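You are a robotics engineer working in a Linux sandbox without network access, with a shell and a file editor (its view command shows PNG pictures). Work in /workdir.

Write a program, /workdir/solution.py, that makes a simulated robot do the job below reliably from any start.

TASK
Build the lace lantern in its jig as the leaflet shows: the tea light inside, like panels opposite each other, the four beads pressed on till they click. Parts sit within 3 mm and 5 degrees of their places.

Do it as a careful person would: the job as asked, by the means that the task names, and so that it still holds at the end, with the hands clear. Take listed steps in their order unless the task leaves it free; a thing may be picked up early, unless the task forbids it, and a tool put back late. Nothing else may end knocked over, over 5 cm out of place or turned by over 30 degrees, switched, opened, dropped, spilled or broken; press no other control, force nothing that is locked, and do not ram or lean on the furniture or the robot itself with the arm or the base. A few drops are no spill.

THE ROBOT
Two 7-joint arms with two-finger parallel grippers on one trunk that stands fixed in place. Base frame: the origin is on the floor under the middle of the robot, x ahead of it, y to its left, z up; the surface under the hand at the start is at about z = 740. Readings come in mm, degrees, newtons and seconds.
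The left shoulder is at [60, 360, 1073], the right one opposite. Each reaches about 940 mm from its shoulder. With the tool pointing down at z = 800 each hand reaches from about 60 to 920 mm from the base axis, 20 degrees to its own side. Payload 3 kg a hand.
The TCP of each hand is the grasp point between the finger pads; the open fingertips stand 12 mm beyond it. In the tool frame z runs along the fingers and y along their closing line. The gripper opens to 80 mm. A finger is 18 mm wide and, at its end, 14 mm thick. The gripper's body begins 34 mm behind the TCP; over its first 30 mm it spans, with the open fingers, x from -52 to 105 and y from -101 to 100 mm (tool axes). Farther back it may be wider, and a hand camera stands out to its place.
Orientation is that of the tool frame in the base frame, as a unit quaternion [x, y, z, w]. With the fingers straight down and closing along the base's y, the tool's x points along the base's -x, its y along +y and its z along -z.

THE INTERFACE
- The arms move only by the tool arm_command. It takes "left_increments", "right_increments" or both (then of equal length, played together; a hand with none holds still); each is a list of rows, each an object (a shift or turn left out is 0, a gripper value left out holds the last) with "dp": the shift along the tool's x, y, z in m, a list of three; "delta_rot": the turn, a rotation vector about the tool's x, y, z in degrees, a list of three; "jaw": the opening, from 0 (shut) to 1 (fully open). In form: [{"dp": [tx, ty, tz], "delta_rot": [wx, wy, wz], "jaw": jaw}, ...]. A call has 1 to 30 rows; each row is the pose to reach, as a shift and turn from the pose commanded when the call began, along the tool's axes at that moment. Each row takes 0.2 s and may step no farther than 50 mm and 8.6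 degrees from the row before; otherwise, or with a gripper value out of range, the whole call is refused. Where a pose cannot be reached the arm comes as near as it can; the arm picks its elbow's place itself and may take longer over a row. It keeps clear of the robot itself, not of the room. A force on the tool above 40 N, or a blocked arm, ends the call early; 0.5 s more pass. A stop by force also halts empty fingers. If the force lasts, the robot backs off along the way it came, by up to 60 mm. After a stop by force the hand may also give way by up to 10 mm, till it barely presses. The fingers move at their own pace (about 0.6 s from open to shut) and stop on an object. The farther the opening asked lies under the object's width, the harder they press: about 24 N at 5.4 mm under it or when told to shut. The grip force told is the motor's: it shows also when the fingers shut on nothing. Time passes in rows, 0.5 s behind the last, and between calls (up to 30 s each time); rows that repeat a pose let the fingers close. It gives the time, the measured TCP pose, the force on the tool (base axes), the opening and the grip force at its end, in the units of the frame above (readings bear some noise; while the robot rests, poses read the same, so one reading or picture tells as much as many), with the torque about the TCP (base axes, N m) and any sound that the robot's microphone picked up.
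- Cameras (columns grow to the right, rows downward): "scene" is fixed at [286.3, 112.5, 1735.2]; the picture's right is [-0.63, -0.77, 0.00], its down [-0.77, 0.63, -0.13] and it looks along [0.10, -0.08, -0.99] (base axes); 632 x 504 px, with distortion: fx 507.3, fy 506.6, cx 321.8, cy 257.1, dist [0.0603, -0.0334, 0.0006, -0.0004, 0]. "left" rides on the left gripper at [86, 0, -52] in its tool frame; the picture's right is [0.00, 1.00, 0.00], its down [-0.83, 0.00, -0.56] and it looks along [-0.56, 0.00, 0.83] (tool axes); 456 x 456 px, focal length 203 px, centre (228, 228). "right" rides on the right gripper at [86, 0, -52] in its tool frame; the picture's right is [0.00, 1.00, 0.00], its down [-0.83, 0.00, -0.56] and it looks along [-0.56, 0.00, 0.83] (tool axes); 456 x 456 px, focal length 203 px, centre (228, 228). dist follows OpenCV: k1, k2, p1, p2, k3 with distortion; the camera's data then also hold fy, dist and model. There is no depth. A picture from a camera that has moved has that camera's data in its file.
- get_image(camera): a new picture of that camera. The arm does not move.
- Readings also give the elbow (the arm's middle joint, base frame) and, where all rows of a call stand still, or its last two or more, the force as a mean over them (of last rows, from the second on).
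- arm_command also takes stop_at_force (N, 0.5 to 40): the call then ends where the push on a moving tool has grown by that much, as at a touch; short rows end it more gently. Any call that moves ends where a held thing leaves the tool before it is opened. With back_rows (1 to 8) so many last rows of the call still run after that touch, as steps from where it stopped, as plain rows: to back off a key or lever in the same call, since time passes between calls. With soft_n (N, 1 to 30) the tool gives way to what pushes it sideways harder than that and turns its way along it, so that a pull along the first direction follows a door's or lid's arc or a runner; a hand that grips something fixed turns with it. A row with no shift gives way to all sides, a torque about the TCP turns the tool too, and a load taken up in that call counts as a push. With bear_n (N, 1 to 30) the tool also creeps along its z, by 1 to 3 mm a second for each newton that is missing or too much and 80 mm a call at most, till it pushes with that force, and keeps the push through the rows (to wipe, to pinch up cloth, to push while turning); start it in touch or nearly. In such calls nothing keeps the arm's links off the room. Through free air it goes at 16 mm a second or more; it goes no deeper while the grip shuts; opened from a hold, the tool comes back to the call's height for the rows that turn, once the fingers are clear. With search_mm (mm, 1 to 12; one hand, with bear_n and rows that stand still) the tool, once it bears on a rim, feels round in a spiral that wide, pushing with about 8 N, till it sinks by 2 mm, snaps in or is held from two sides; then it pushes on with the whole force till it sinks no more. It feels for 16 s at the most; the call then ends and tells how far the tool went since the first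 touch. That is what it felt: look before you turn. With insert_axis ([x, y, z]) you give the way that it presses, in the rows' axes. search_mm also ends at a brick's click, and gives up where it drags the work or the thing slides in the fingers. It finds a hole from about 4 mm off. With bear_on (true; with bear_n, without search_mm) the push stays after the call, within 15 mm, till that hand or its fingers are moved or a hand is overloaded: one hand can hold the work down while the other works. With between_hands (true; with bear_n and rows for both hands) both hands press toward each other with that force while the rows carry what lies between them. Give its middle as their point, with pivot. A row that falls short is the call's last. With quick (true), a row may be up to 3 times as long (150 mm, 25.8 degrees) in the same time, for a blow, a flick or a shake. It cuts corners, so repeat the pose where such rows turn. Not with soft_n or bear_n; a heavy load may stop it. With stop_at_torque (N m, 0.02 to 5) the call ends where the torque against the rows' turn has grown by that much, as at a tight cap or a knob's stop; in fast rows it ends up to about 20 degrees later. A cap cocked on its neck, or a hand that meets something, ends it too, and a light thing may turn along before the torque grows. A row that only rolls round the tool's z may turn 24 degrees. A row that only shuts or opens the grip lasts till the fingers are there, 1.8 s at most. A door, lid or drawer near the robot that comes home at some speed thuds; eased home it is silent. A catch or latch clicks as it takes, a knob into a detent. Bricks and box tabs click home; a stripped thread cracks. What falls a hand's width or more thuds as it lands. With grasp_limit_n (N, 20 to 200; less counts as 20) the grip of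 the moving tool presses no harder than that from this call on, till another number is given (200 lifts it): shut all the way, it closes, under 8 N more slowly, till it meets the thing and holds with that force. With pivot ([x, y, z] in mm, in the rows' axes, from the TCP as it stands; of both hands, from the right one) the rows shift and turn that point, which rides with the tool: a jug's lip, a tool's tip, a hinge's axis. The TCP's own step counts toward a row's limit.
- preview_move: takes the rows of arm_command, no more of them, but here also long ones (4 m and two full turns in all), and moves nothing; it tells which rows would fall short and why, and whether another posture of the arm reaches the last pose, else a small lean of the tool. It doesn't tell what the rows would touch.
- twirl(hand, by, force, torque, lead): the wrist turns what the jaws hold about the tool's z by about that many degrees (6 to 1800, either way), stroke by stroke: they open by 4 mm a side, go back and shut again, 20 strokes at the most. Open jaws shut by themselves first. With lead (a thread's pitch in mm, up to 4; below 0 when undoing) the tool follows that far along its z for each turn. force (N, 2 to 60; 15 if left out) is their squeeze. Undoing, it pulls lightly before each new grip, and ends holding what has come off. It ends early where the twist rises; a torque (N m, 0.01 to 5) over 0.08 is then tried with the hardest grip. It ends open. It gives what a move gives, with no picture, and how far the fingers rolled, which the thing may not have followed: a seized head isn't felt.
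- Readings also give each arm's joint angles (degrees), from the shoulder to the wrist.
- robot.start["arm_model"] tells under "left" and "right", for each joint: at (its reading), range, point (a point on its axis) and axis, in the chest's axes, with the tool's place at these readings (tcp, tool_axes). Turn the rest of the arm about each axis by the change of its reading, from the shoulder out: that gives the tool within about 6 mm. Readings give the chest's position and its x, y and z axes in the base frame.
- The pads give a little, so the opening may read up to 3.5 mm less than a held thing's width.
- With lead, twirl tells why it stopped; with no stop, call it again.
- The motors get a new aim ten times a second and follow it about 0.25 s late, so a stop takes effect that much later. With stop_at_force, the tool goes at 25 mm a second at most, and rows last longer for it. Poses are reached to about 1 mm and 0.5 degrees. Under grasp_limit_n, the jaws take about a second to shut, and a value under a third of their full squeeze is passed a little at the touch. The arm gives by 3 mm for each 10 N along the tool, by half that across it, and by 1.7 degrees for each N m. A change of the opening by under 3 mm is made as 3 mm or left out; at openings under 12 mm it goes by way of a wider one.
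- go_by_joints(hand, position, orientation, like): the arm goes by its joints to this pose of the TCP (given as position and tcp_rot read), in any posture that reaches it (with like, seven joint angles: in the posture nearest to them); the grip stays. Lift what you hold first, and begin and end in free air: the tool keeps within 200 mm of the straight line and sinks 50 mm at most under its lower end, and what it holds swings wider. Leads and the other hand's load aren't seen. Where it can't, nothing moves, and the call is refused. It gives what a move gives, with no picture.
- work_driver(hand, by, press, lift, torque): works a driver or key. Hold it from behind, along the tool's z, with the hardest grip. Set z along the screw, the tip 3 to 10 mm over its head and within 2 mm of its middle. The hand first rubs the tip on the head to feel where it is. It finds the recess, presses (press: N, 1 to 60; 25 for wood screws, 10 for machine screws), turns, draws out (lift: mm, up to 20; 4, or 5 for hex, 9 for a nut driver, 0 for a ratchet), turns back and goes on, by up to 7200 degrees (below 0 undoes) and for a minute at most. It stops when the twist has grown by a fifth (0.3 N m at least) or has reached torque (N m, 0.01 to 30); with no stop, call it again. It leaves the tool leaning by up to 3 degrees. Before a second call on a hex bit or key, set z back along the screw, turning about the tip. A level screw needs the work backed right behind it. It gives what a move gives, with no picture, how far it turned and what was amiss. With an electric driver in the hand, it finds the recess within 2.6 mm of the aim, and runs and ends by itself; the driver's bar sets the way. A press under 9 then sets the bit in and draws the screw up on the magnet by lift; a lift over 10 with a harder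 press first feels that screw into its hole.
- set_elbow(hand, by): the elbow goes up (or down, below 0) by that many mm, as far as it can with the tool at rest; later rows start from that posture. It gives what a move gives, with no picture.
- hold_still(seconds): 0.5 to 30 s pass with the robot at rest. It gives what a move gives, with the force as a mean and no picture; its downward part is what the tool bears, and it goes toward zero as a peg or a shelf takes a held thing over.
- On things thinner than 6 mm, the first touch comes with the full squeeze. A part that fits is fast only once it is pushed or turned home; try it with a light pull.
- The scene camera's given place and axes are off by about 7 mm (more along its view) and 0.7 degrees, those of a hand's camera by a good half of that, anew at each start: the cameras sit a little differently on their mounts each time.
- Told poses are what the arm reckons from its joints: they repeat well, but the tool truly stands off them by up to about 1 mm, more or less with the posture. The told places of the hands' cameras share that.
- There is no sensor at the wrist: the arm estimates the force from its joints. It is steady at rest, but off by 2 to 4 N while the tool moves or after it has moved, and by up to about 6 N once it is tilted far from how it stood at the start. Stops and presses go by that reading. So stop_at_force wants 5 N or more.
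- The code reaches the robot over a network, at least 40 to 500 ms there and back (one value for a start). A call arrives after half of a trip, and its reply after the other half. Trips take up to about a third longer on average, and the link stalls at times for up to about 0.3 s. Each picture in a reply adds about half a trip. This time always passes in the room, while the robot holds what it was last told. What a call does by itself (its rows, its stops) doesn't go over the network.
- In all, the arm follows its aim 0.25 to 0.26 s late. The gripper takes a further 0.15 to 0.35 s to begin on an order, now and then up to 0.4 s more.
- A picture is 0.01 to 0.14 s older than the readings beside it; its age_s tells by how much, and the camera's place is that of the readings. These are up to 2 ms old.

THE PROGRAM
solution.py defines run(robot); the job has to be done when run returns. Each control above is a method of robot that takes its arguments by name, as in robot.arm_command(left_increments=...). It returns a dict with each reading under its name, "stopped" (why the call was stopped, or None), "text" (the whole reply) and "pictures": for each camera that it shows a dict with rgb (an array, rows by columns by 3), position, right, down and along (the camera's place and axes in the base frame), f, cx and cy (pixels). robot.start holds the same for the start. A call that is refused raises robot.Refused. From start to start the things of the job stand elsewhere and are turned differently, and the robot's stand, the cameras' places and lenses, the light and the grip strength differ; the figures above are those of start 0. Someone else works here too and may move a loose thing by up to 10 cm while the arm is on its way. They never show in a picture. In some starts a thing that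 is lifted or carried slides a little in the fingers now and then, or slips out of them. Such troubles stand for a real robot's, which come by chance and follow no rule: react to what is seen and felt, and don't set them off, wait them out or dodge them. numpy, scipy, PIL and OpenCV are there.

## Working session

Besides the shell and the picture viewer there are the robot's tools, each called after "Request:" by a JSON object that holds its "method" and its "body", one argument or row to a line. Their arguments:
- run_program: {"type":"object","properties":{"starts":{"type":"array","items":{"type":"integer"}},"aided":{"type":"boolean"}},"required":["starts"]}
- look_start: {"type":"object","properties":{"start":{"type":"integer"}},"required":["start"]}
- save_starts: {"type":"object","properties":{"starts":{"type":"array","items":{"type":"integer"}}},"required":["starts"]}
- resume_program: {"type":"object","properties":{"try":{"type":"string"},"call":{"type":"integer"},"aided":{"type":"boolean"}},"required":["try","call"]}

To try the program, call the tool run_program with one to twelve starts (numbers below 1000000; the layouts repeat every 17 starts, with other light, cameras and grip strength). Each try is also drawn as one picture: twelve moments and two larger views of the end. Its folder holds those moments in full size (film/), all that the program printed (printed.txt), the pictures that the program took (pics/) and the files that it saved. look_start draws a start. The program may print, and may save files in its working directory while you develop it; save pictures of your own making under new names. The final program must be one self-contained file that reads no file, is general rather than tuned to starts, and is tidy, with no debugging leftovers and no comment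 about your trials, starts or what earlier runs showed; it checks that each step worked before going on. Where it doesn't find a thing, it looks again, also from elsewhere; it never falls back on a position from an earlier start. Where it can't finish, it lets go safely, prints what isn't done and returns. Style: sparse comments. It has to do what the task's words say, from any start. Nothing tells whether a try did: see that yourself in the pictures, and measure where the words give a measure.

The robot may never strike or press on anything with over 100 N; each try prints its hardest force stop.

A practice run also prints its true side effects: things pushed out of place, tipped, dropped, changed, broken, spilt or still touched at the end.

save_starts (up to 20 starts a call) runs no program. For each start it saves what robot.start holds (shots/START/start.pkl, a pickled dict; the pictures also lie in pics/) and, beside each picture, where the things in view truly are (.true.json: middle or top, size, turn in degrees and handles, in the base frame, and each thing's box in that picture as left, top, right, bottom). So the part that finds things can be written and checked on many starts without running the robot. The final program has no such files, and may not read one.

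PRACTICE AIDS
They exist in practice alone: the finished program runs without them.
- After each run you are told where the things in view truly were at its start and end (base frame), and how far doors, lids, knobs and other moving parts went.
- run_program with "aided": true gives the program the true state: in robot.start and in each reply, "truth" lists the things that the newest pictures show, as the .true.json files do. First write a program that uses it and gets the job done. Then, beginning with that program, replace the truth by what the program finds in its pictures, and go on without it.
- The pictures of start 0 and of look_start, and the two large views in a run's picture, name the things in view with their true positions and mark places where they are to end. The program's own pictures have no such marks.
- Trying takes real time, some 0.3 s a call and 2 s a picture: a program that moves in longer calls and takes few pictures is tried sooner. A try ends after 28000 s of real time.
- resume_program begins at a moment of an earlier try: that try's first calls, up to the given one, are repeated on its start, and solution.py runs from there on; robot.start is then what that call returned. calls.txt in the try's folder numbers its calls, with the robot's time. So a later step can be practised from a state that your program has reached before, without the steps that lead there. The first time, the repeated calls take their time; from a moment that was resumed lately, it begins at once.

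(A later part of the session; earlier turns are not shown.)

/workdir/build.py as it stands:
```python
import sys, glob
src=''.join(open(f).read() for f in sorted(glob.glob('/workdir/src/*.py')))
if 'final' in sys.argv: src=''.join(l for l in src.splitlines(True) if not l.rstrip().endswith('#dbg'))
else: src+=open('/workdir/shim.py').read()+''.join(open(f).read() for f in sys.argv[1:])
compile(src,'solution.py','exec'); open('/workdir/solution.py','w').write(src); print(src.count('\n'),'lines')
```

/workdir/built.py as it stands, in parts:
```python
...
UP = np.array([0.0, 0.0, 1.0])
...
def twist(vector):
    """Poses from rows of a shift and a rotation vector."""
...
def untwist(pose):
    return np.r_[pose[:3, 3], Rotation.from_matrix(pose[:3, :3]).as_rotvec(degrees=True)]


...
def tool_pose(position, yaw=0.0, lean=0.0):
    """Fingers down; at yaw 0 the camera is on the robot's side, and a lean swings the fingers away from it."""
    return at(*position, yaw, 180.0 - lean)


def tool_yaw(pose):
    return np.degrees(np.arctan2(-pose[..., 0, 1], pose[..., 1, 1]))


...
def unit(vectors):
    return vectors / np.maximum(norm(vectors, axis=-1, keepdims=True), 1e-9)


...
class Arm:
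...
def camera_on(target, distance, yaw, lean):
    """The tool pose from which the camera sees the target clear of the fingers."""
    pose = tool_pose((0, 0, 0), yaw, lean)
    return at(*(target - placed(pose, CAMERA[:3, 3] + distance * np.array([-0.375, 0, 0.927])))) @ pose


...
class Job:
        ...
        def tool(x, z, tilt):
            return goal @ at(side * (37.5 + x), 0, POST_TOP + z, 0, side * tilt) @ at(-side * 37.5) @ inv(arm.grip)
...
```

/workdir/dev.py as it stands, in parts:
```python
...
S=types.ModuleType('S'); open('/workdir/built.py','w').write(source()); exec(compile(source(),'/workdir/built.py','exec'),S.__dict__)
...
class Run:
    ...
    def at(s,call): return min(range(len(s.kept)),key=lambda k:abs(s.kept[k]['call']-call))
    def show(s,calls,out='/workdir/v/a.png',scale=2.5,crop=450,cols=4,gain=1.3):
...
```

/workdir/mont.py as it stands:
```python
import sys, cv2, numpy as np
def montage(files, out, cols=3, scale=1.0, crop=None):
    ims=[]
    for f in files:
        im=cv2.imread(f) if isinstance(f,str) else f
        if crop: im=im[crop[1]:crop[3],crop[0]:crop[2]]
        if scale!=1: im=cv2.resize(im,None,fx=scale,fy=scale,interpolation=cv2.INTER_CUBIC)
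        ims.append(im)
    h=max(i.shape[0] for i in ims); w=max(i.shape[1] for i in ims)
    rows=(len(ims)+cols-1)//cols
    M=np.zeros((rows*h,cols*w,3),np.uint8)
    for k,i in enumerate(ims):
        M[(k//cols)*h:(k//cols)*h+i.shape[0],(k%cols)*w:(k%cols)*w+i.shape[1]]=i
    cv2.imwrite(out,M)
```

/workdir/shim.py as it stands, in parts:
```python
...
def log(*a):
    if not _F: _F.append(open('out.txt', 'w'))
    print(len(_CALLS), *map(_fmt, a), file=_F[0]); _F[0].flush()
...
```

View /workdir/v/a.png

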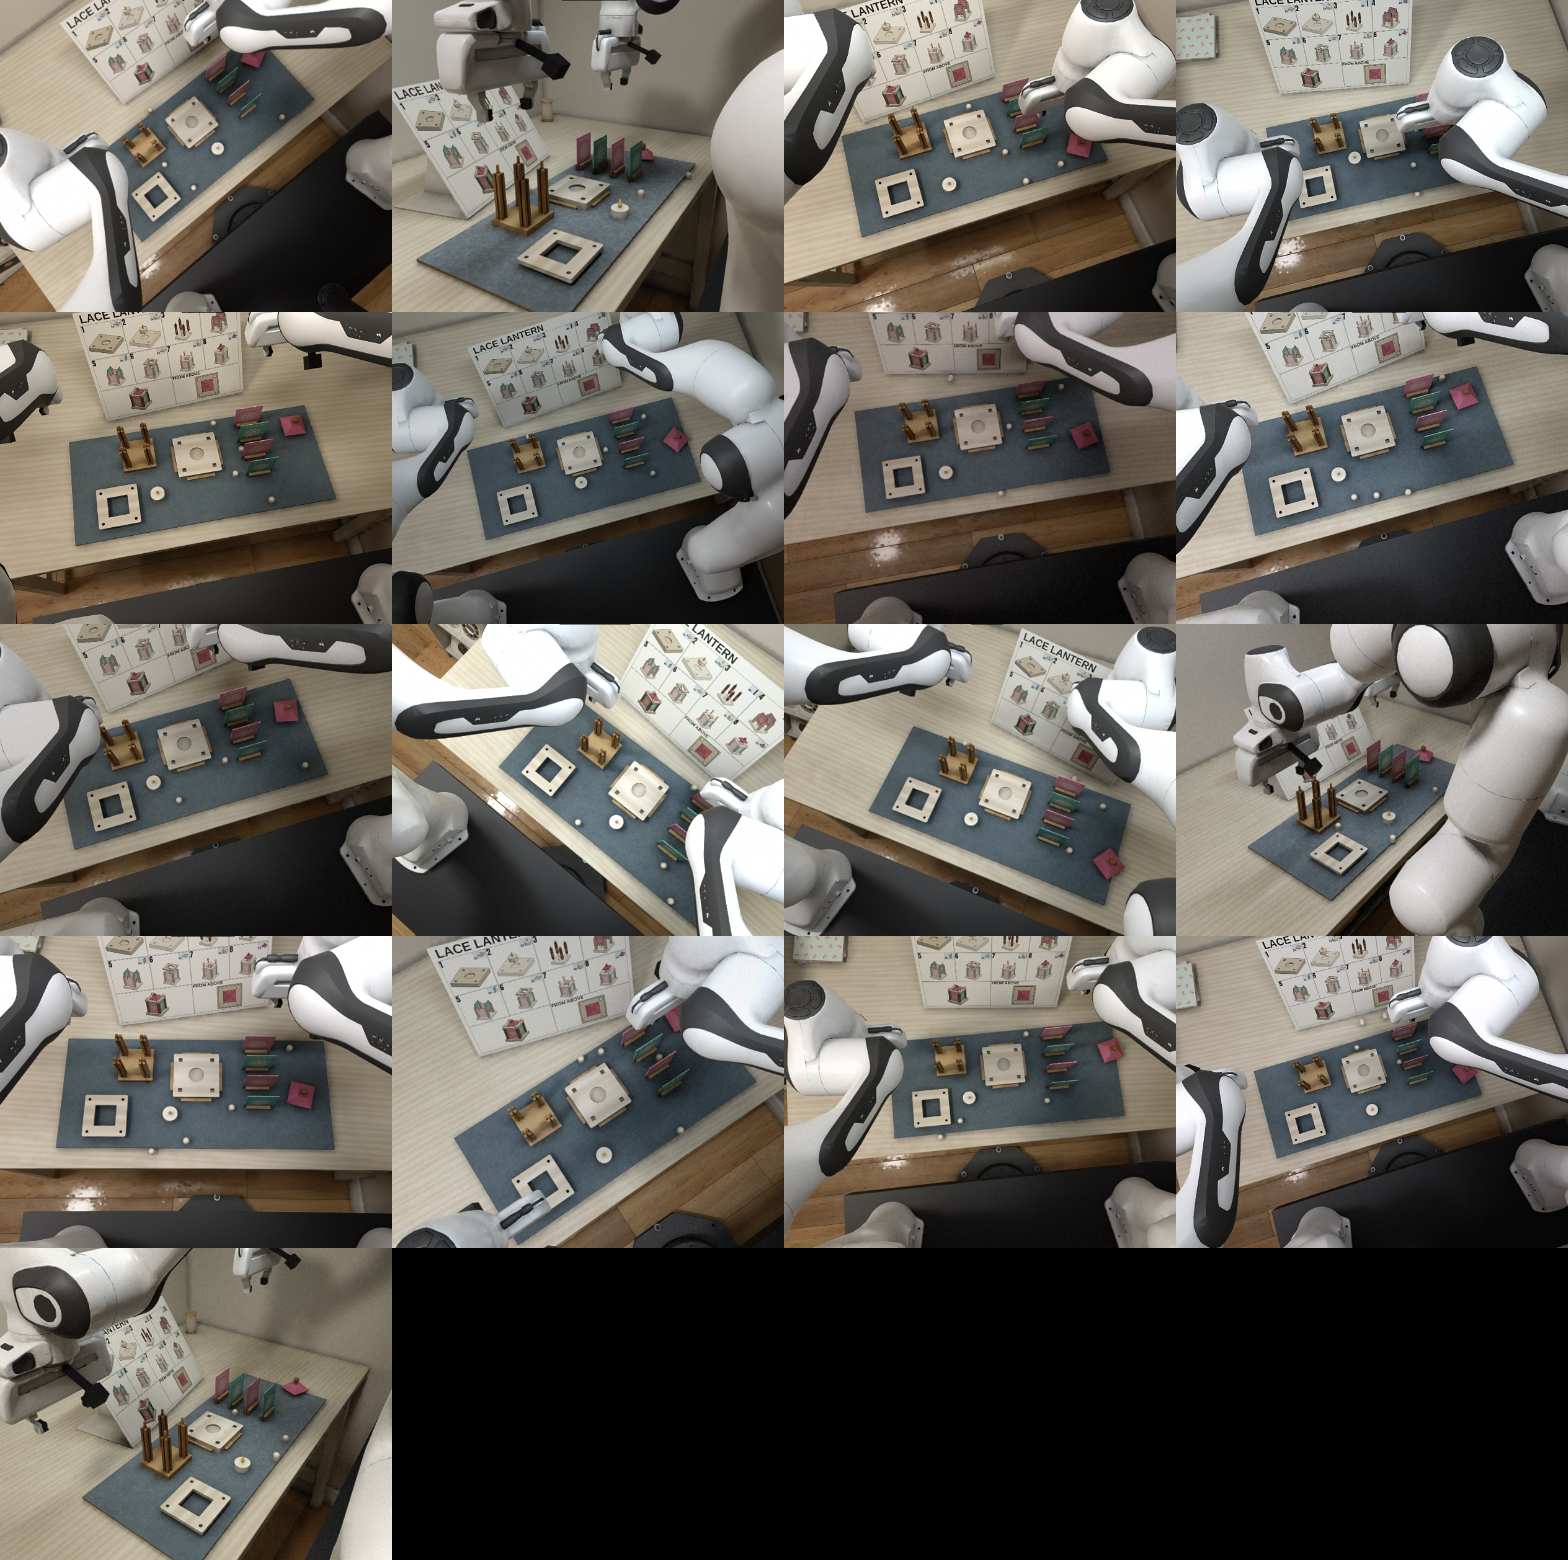

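```bash
cd /workdir; export OMP_NUM_THREADS=1 OPENBLAS_NUM_THREADS=1; cat > t12.py <<'E'
from dev import *
from numpy.linalg import norm
R=Run(sys.argv[1]); h=sys.argv[2]; side=1 if h=='left' else -1; last=None
for c,(n,kw,o) in enumerate(R.calls,1):
    if h+'_elbow' not in o or not int(sys.argv[3])<=c<=int(sys.argv[4]): continue
    q=np.array(o[h+'_joint angles'])
    if last is not None and abs(q-last).max()<12: continue
    last=q
    T=S.at(*o[h+'_position']); T[:3,:3]=S.Rotation.from_quat(o[h+'_tcp_rot']).as_matrix()
    print(c,o['time_s'],T[:3,3].round(),'yaw %.0f lean %.0f'%(S.tool_yaw(T),np.degrees(np.arccos(-T[2,2]))),'el',np.round(o[h+'_elbow']),q.round())
E
python3 t12.py 014_start0 right 0 220 | sed 's/\. / /g;s/\.\]/]/g;s/  */ /g'; python3 t12.py 014_start0 left 480 700| sed 's/\. / /g;s/\.\]/]/g;s/  */ /g'
```

```text
1 1.8 [ 584 -185 1021] yaw -0 lean 0 el [ 158 -329 1383] [ 13 4 5 122 -0 55 19]
3 3.8 [ 540 -200 1120] yaw 0 lean 20 el [ 156 -333 1384] [ 12 3 4 105 5 91 15]
5 7.6 [ 469 -420 1080] yaw 20 lean 0 el [ 5 -378 1395] [ 3 -24 -10 142 -5 62 -24]
26 37.4 [ 533 -249 995] yaw 0 lean 20 el [ 171 -338 1380] [ 9 6 3 121 4 73 10]
29 39.4 [ 532 -109 996] yaw 0 lean 20 el [ 200 -305 1363] [ 17 13 9 111 7 75 23]
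32 44.1 [508 -29 936] yaw -65 lean 5 el [ 183 -285 1366] [ 26 12 9 126 4 42 98]
35 48.8 [439 -19 925] yaw 0 lean 20 el [ 138 -296 1384] [ 31 3 11 143 -37 23 74]
38 53.4 [506 -9 937] yaw 70 lean 5 el [ 200 -277 1356] [ 22 16 17 119 -10 51 -25]
41 57.1 [ 415 -123 1028] yaw 50 lean 30 el [ -10 -383 1391] [ 28 -27 8 162 35 18 -44]
44 91.4 [387 -24 807] yaw 30 lean 0 el [ 224 -277 1343] [ 15 20 27 142 -25 22 34]
50 101.4 [504 -14 817] yaw 30 lean 0 el [ 268 -279 1311] [ 12 29 24 124 -23 31 24]
67 121.4 [503 -14 961] yaw 30 lean 5 el [ 177 -302 1372] [ 7 10 31 126 -9 41 15]
68 125.6 [ 468 -420 1080] yaw 20 lean 0 el [ 8 -346 1395] [-11 -24 3 142 1 61 -30]
83 159.4 [500 -20 898] yaw -55 lean 10 el [ 234 -306 1344] [ 0 21 40 123 -33 46 118]
86 163.1 [500 -19 899] yaw 5 lean 10 el [ 236 -333 1347] [-12 22 50 130 -41 34 63]
89 166.7 [500 -20 899] yaw 65 lean 10 el [ 270 -392 1321] [-29 32 64 130 -44 34 1]
92 170.4 [500 -19 899] yaw 125 lean 10 el [ 314 -440 1263] [-35 49 74 123 -49 52 -58]
95 178.5 [503 -8 832] yaw 46 lean 18 el [ 302 -311 1287] [ -3 38 47 117 -58 56 36]
102 189.6 [501 -9 942] yaw 45 lean 18 el [ 243 -324 1341] [-11 25 57 118 -44 61 27]
103 193.8 [ 470 -421 1080] yaw 20 lean 0 el [ 20 -298 1391] [-32 -26 22 142 11 63 -37]
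118 229.3 [502 -21 898] yaw -55 lean 10 el [ 78 -125 1299] [-76 -39 114 123 36 47 72]
121 233.4 [501 -20 900] yaw 5 lean 10 el [ 111 -181 1341] [-85 -24 125 131 28 30 16]
124 237.1 [500 -20 900] yaw 65 lean 10 el [ 147 -221 1355] [-104 -17 142 131 31 30 -51]
127 240.8 [501 -21 899] yaw 125 lean 10 el [ 156 -210 1347] [-106 -20 141 124 34 44 -113]
129 249.2 [ 470 -420 1079] yaw 20 lean 0 el [ 4 -493 1366] [-137 34 134 140 -26 67 -7]
145 286.2 [560 -69 959] yaw -55 lean 10 el [ 157 -233 1358] [-107 -17 138 120 2 47 86]
148 289.9 [ 540 -108 960] yaw 5 lean 10 el [ 142 -292 1382] [-109 -6 137 134 -1 32 25]
151 293.6 [ 565 -145 959] yaw 65 lean 10 el [ 156 -291 1377] [-117 -8 139 131 20 37 -58]
154 297.3 [ 609 -141 959] yaw 125 lean 10 el [ 198 -245 1346] [-123 -21 139 113 28 57 -123]
170 340.7 [406 -83 960] yaw -20 lean 10 el [ 112 -376 1395] [-100 12 139 148 -27 39 82]
171 343.3 [359 -70 960] yaw -55 lean 10 el [ 102 -373 1397] [-102 13 148 149 -23 47 119]
174 346.9 [ 339 -108 960] yaw 5 lean 10 el [ 104 -471 1377] [-97 30 136 161 -42 41 69]
177 350.6 [ 366 -145 959] yaw 65 lean 10 el [ 131 -554 1326] [-91 44 116 161 -50 45 3]
180 354.3 [ 409 -141 959] yaw 125 lean 10 el [ 206 -574 1272] [-74 54 102 147 -50 61 -58]
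207 409.9 [ 531 -228 960] yaw -21 lean 10 el [ 141 -409 1385] [-88 13 104 142 -32 37 61]
208 412.6 [ 559 -248 960] yaw -55 lean 10 el [ 138 -304 1385] [-87 -6 102 136 -5 39 73]
211 416.2 [ 540 -288 960] yaw 5 lean 10 el [ 136 -476 1369] [-93 23 99 143 -40 37 32]
214 419.9 [ 564 -325 960] yaw 65 lean 10 el [ 155 -576 1299] [-87 44 90 135 -48 51 -30]
217 422.4 [ 586 -323 960] yaw 93 lean 10 el [ 186 -590 1268] [-80 51 88 126 -49 61 -58]
482 876.4 [460 156 924] yaw -75 lean 48 el [ 113 328 1394] [ -9 -4 28 152 92 39 -135]
485 886.2 [504 175 887] yaw -1 lean 0 el [ 184 348 1375] [-21 9 42 141 -12 32 30]
492 899.5 [546 -57 895] yaw -0 lean 0 el [ 294 293 1291] [ 3 36 42 105 -31 51 60]
510 924.6 [504 115 888] yaw -0 lean 0 el [ 210 346 1363] [-18 15 46 135 -19 36 42]
516 935.1 [462 -57 896] yaw 0 lean 0 el [ 253 295 1328] [ 2 27 46 120 -28 44 65]
534 975.0 [564 175 888] yaw -1 lean 0 el [ 229 366 1352] [-20 19 40 130 -20 38 33]
540 986.6 [546 28 895] yaw -0 lean 0 el [ 266 330 1325] [ -7 28 43 118 -27 44 52]
558 1008.2 [564 115 887] yaw -90 lean 0 el [ 267 392 1324] [-27 30 54 123 -35 44 -40]
564 1018.0 [462 28 896] yaw -90 lean 0 el [ 239 354 1346] [-22 24 61 131 -32 41 -28]
581 1038.0 [462 29 961] yaw -90 lean 0 el [ 186 347 1374] [-33 14 73 131 -18 47 -38]
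582 1043.0 [ 471 420 1080] yaw -20 lean 0 el [ 13 559 1328] [-123 45 124 139 -38 74 3]
592 1063.2 [ 377 30 1008] yaw -15 lean 48 el [ 118 435 1385] [-88 25 137 155 -98 38 112]
610 1088.4 [ 375 30 1075] yaw -15 lean 48 el [ 112 486 1370] [-90 35 142 154 -86 45 98]
611 1091.6 [ 470 421 1080] yaw -20 lean 0 el [ 41 632 1253] [-110 63 119 137 -51 87 14]
622 1110.7 [ 290 32 1009] yaw -15 lean 48 el [ 136 483 1366] [-79 36 142 164 -91 53 114]
649 1155.2 [ 458 198 1008] yaw -75 lean 48 el [ 186 505 1337] [ -74 30 77 132 -146 -33 76]
677 1199.4 [ 458 113 1010] yaw -75 lean 48 el [ 213 471 1339] [ -61 29 76 130 -142 -26 81]
698 1226.4 [ 459 144 1078] yaw -69 lean 44 el [ 164 466 1364] [ -79 26 99 125 -162 -33 113]
```

```bash
cd /workdir; export OMP_NUM_THREADS=1 OPENBLAS_NUM_THREADS=1
python3 - <<'E'
from dev import *
R=Run('014_start0'); R.show([55,58,64,481],scale=3,crop=400,gain=1.0)
E
```

```text
(no output)
```

View /workdir/v/a.png

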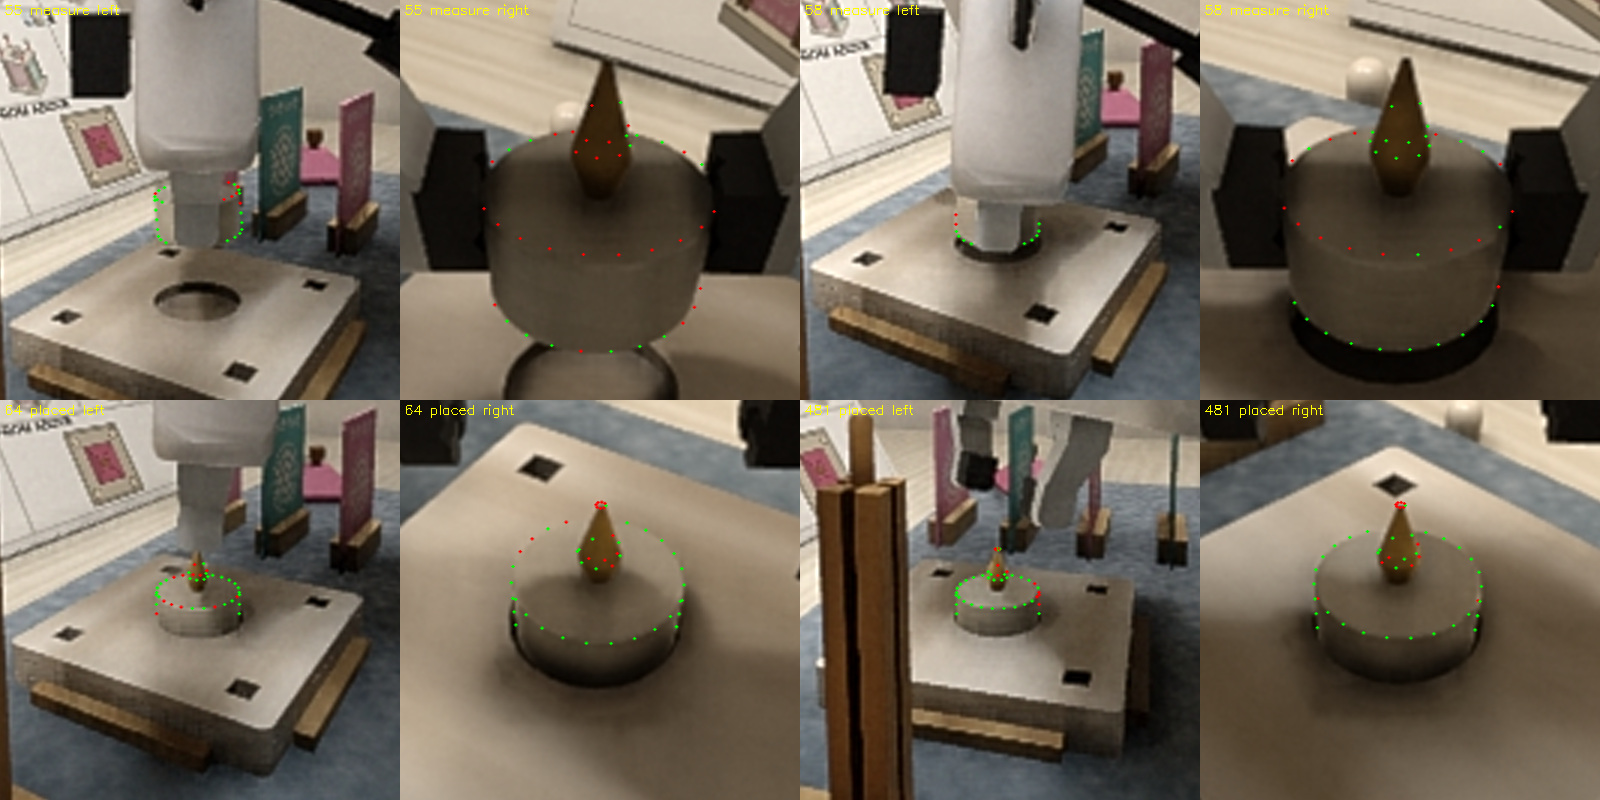

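```bash
cd /workdir; export OMP_NUM_THREADS=1 OPENBLAS_NUM_THREADS=1; cp -r src src_v2; cat > x1.py <<'E'

class Linkage:
    """An arm's joints, from the model that the robot gives; poses are in the base frame."""

    def __init__(self, readings, name):
        model = readings['arm_model'][name]
        self.zero, self.limits, self.points, self.axes = (np.array(model[key]) for key in ('at', 'range', 'point', 'axis'))
        self.chest, self.tool = at(*readings['chest position']), at(*model['tcp'])
        self.chest[:3, :3], self.tool[:3, :3] = np.transpose(readings['chest axes']), np.transpose(model['tool_axes'])

    def frames(self, joints):
        turns = (joints - self.zero)[..., None] * self.axes
        steps = twist(np.concatenate([0 * turns, turns], -1))
        steps[..., :3, 3] = self.points - (steps[..., :3, :3] @ self.points[..., None])[..., 0]
        return np.stack(list(itertools.accumulate(steps.swapaxes(0, 1), np.matmul, initial=self.chest))[1:], 1)

    def solve(self, poses):
        easy = np.array([0, 10, 0, 120, 0, 55, self.limits[6].mean()])
        pull = np.array([0.01, 0.01, 1, 0.01, 0.1, 0.01, 0.01])
        joints = np.tile(easy, (len(poses), 1))
        for damping in np.geomspace(20, 0.01, 30):
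            frames = self.frames(joints)
            tools = frames[:, -1] @ self.tool
            axes = (frames[..., :3, :3] @ self.axes[..., None])[..., 0]
            levers = tools[:, None, :3, 3] - (frames[..., :3, :3] @ self.points[..., None])[..., 0] - frames[..., :3, 3]
            slopes = np.concatenate([np.radians(np.cross(axes, levers)), 4 * axes], -1)
            error = np.c_[(poses - tools)[:, :3, 3], 4 * Rotation.from_matrix(poses[:, :3, :3] @ tools[:, :3, :3].swapaxes(1, 2)).as_rotvec(degrees=True)]
            stiff = np.diag(damping * (pull + 0.2))
            step = np.linalg.solve(slopes @ slopes.swapaxes(1, 2) + stiff, slopes @ error[..., None] + (damping * pull * (easy - joints))[..., None])
            joints = np.clip(joints + np.clip(step[..., 0], -25, 25), *(self.limits + [8, -8]).T)
        return joints, norm(error, axis=1)

def _run(robot):
    rd=dict(robot.start)
    for name,side in (('right',-1),('left',1)):
        K=Linkage(rd,name); kit=at(504,-15,766)
        poses=[tool_pose((-80,330*side,320),-20*side)]+[camera_on(np.zeros(3),240,y*side,l) for y,l in ((65,-5),(0,20),(-70,-5),(-125,10),(55,10))]
        poses+=[camera_on(80*UP,d,-y*side,l) for y,d,l in ((75,290,48),(-15,240,45),(120,270,30))]+[tool_pose((-199,50*side,150),0),tool_pose((-199,50*side,150),-90*side),poses[0]]
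        poses=kit@np.array(poses); Q,err=K.solve(poses)
        for T,q,e in zip(poses,Q,err):
            q0=np.array(rd[name+'_joint angles']); t0=rd['time_s']
            path=K.frames(np.linspace(q0,q,30))[:,-1]@K.tool; p=path[:,:3,3]; dev=norm(np.cross(p-p[0],unit(p[-1]-p[0])),axis=1).max(); sink=min(p[0,2],p[-1,2])-p[:,2].min()
            if e>3: log('no ik',e,q); continue
            try: o=robot.go_by_joints(hand=name,position=list(T[:3,3]),orientation=list(Rotation.from_matrix(T[:3,:3]).as_quat()),like=list(q))
            except robot.Refused as r: log('refused',r,dev,sink); continue
            rd.update(o); A=Arm(robot,rd,name,side)
            log('dt',rd['time_s']-t0,'dq',abs(q-q0).max(),'dev',dev,sink,'err',untwist(inv(T)@A.told),'q',q.round(),np.round(rd[name+'_joint angles']-q),rd[name+'_elbow'],o['stopped'])
    log(o['text'])
E
python3 build.py x1.py
```

```text
1448 lines
```

Request:
{"method": "run_program", "body": {
  "starts": [0]
}}

```text
start 0: the program ran to its end; ended at 72 s after 22 calls; force stops 0; side effects: none; picture: runs/015_start0/film.png
truly, at the start (base frame, mm): lantern post middle [564.0, 115.0, 813.0], turned -90.0 degrees; lantern post middle [564.0, 175.0, 813.0], turned -90.0 degrees; lantern post middle [504.0, 115.0, 813.0], turned -90.0 degrees; lantern post middle [504.0, 175.0, 813.0], turned -90.0 degrees; pink lace panel middle [579.0, -175.0, 796.0], turned -90.0 degrees; pink lace panel middle [475.0, -175.0, 796.0], turned -90.0 degrees; teal lace panel middle [527.0, -175.0, 796.0], turned -90.0 degrees; teal lace panel middle [423.0, -175.0, 796.0], turned -90.0 degrees; battery tea light middle [388.0, -24.0, 767.0], turned 102.0 degrees; lantern top frame middle [394.0, 215.0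, 760.0], turned -90.0 degrees; lantern roof middle [548.0, -306.0, 771.0], turned 118.0 degrees; pearl end bead middle [623.0, 61.0, 749.0], turned 47.0 degrees; pearl end bead middle [455.0, 134.0, 757.0], turned -22.0 degrees; pearl end bead middle [342.0, 110.0, 757.0], turned -60.0 degrees; pearl end bead middle [337.0, -244.0, 757.0], turned 175.0 degrees; lantern leaflet middle [781.0, -99.0, 873.0], turned -93.0 degrees
truly, at the end (base frame, mm): lantern post middle [564.0, 115.0, 813.0], turned -90.0 degrees; lantern post middle [564.0, 175.0, 813.0], turned -90.0 degrees; lantern post middle [504.0, 115.0, 813.0], turned -90.0 degrees; lantern post middle [504.0, 175.0, 813.0], turned -90.0 degrees; pink lace panel middle [579.0, -175.0, 796.0], turned -90.0 degrees; pink lace panel middle [475.0, -175.0, 796.0], turned -90.0 degrees; teal lace panel middle [527.0, -175.0, 796.0], turned -90.0 degrees; teal lace panel middle [423.0, -175.0, 796.0], turned -90.0 degrees; battery tea light middle [388.0, -24.0, 767.0], turned 102.0 degrees; lantern top frame middle [394.0, 215.0, 760.0], turned -90.0 degrees; lantern roof middle [548.0, -306.0, 771.0], turned 118.0 degrees; pearl end bead middle [623.0, 61.0, 749.0], turned 47.0 degrees; pearl end bead middle [455.0, 134.0, 757.0], turned -22.0 degrees; pearl end bead middle [342.0, 110.0, 757.0], turned -60.0 degrees; pearl end bead middle [337.0, -244.0, 757.0], turned 175.0 degrees
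```

```bash
cd /workdir; cat runs/015_start0/out.txt | sed 's/\. / /g;s/\.\]/]/g;s/  */ /g'
```

```text
1 dt 1.90 dq 37.52 dev 21.34 0.00 err [ 0.73 0.05 -0.3 0.17 -0.32 -0.15] q [ 2 -34 0 149 0 65 -18] [ 0 -0 -0 0 -0 -0 0] [-48.10, -365.00, 1381.10] None
2 dt 3.40 dq 113.12 dev 42.54 0.00 err [ 0.41 -0.12 0.42 0.05 -0.01 0.16] q [ 36 12 0 125 7 42 96] [-1 0 1 -0 -0 0 0] [180.00, -276.00, 1365.10] None
3 dt 1.80 dq 42.70 dev 7.00 0.00 err [ 0.16 0.6 -0.24 -0.02 -0.39 -0.11] q [ 42 4 -0 142 -36 23 74] [-2 0 2 -0 -1 -0 1] [138.10, -290.10, 1382.10] None
4 dt 3.20 dq 103.58 dev 9.11 0.00 err [ 0.33 0.41 0.61 -0.18 0.05 -0.03] q [ 39 16 0 118 -3 51 -29] [-2 0 2 -0 -0 0 0] [189.90, -257.90, 1354.90] None
5 dt 2.60 dq 74.29 dev 1.03 0.01 err [-0.54 0.42 -0.11 0.06 0.14 0.13] q [ 31 13 1 123 14 45 -103] [-2 -0 3 0 -1 -0 1] [189.80, -282.10, 1362.10] None
6 dt 5.70 dq 209.91 dev 2.14 1.78 err [-0.11 0.43 0.22 0 0.04 0.14] q [ 44 14 -0 122 -14 46 108] [ 3 0 -3 -0 1 -0 -1] [171.00, -248.70, 1360.00] None
7 dt 6.30 dq 232.18 dev 6.45 0.00 err [ 0.5 -0.13 0.01 -0.13 0.12 0.09] q [ 16 -14 -1 156 79 41 -125] [ 1 0 -1 -0 -0 -0 0] [65.00, -361.00, 1400.20] None
7 no ik 230.31 [ 75.26 19.79 2.03 118.89 109.15 -25 -35.84]
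8 dt 1.80 dq 45.54 dev 13.46 0.00 err [-0.07 -0.67 0.5 -0.12 -0.06 -0.1 ] q [ 17 9 1 117 33 65 -119] [ 1 0 -1 -0 0 0 -0] [187.00, -318.90, 1371.00] None
9 dt 4.80 dq 169.34 dev 16.89 0.00 err [-0.5 -0.2 -0.7 0.11 -0.11 -0.34] q [ 50 -12 1 159 0 33 50] [-1 0 1 -0 0 0 -0] [67.90, -346.20, 1399.10] None
10 dt 2.90 dq 89.49 dev 0.01 0.00 err [-0.4 -0.2 0.2 -0.16 0 -0.16] q [ 50 -12 0 159 0 33 -40] [ 0 0 -0 -0 0 0 -0] [71.00, -347.00, 1399.00] None
11 dt 2.10 dq 48.05 dev 44.63 0.00 err [-0.06 -0.13 -0.2 -0.23 -0.04 -0.15] q [ 2 -34 0 149 0 65 -18] [ 0 0 -1 -0 0 0 -0] [-46.00, -365.00, 1382.00] None
12 dt 1.40 dq 20.76 dev 4.18 0.00 err [-0.47 0.17 -0.4 -0.09 0.13 0.04] q [ 7 -33 0 149 0 65 -13] [-0 0 0 -0 0 0 -0] [-42.00, 370.80, 1383.00] None
13 dt 3.40 dq 111.36 dev 42.73 0.00 err [-0.1 0.06 -0.43 -0.25 -0.13 -0.01] q [ 38 15 0 121 7 43 98] [-1 0 1 -0 -1 0 0] [186.00, 263.10, 1357.80] None
14 dt 1.80 dq 41.07 dev 6.22 0.00 err [-0.15 0 0.09 0.17 -0.15 0.32] q [ 45 7 -0 138 -35 25 75] [-2 0 2 -0 -1 -0 0] [145.90, 276.00, 1377.10] None
15 dt 3.10 dq 102.10 dev 8.53 0.00 err [ 0.25 -0.13 0.3 -0.2 -0.1 -0.15] q [ 41 19 0 114 -3 52 -27] [-2 -0 2 0 -1 -0 1] [196.10, 244.90, 1347.00] None
16 dt 2.60 dq 73.94 dev 1.12 0.00 err [-0.27 -0.01 -0.26 0.08 -0.31 0.11] q [ 34 15 1 120 14 45 -100] [-2 0 2 -0 -0 0 0] [197.00, 270.20, 1355.10] None
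17 dt 5.70 dq 209.32 dev 2.23 1.66 err [-0.08 0.01 0.01 -0.09 -0.01 0.03] q [ 46 17 -0 117 -13 48 110] [ 2 0 -2 -0 1 0 -1] [177.00, 234.00, 1351.00] None
18 dt 6.20 dq 232.95 dev 9.26 0.00 err [ 0.08 0.13 0.18 0.13 0.12 -0.09] q [ 21 -12 -1 154 82 38 -124] [ 2 0 -2 -0 -1 -0 0] [72.90, 358.80, 1398.70] None
18 no ik 243.28 [ 79.23 22.55 -0.53 112.62 113.21 -25 -41.48]
19 dt 2.00 dq 48.40 dev 16.53 0.00 err [-0.4 -0.5 -0.12 -0.02 0.15 0.03] q [ 20 11 1 115 33 63 -117] [ 3 -0 -3 0 0 0 -0] [189.90, 308.10, 1367.90] None
20 dt 4.80 dq 169.91 dev 16.36 0.00 err [-0.1 -0.1 0.3 0 -0.11 0 ] q [ 52 -8 1 154 0 34 53] [-5 0 5 -0 1 -0 -1] [79.00, 326.90, 1397.00] None
21 dt 2.80 dq 89.18 dev 0.06 0.00 err [0 0.3 0.3 0.16 0 0.08] q [ 53 -8 1 154 0 34 -37] [ 1 0 -1 -0 -0 0 -0] [84.00, 330.20, 1396.80] None
22 dt 2.20 dq 46.80 dev 42.99 0.00 err [ 0.45 0.37 0 0.34 -0.06 0.04] q [ 7 -33 0 149 0 65 -13] [-0 0 -0 -0 0 0 -0] [-42.90, 371.80, 1383.20] None
22 time_s: 72.5 left_position: [423.7, 315.5, 1086.0] left_tcp_rot: [0.174, 0.985, -0.003, 0.0] left_contact_force: [-0.4, 0.2, -0.5] left_wrist_torque: [0.12, -0.1, 0.05] left_gripper_width: 79.9 left_grasp_force: 0.1 left_joint angles: [6.7, -33.1, 0.2, 148.4, 0.4, 64.8, -13.3] left_elbow: [-42.9, 371.8, 1383.2] right_position: [424.2, -344.9, 1086.1] right_tcp_rot: [-0.176, 0.984, 0.001, -0.001] right_contact_force: [0.5, 0.0, 0.0] right_wrist_torque: [-0.03, 0.0, 0.0] right_gripper_width: 79.9 right_grasp_force: 0.0 right_joint angles: [2.6, -33.6, -0.3, 148.7, 0.0, 64.9, -17.9] right_elbow: [-46.0, -365.0, 1382.0] chest position: [0.3, 0.1, 1073.0] chest axes: [[1.0, 0.0002, -0.0001], [-0.0002, 1.0, 0.0], [0.0001, 0.0, 1.0]]
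22 cpu 0.92
```

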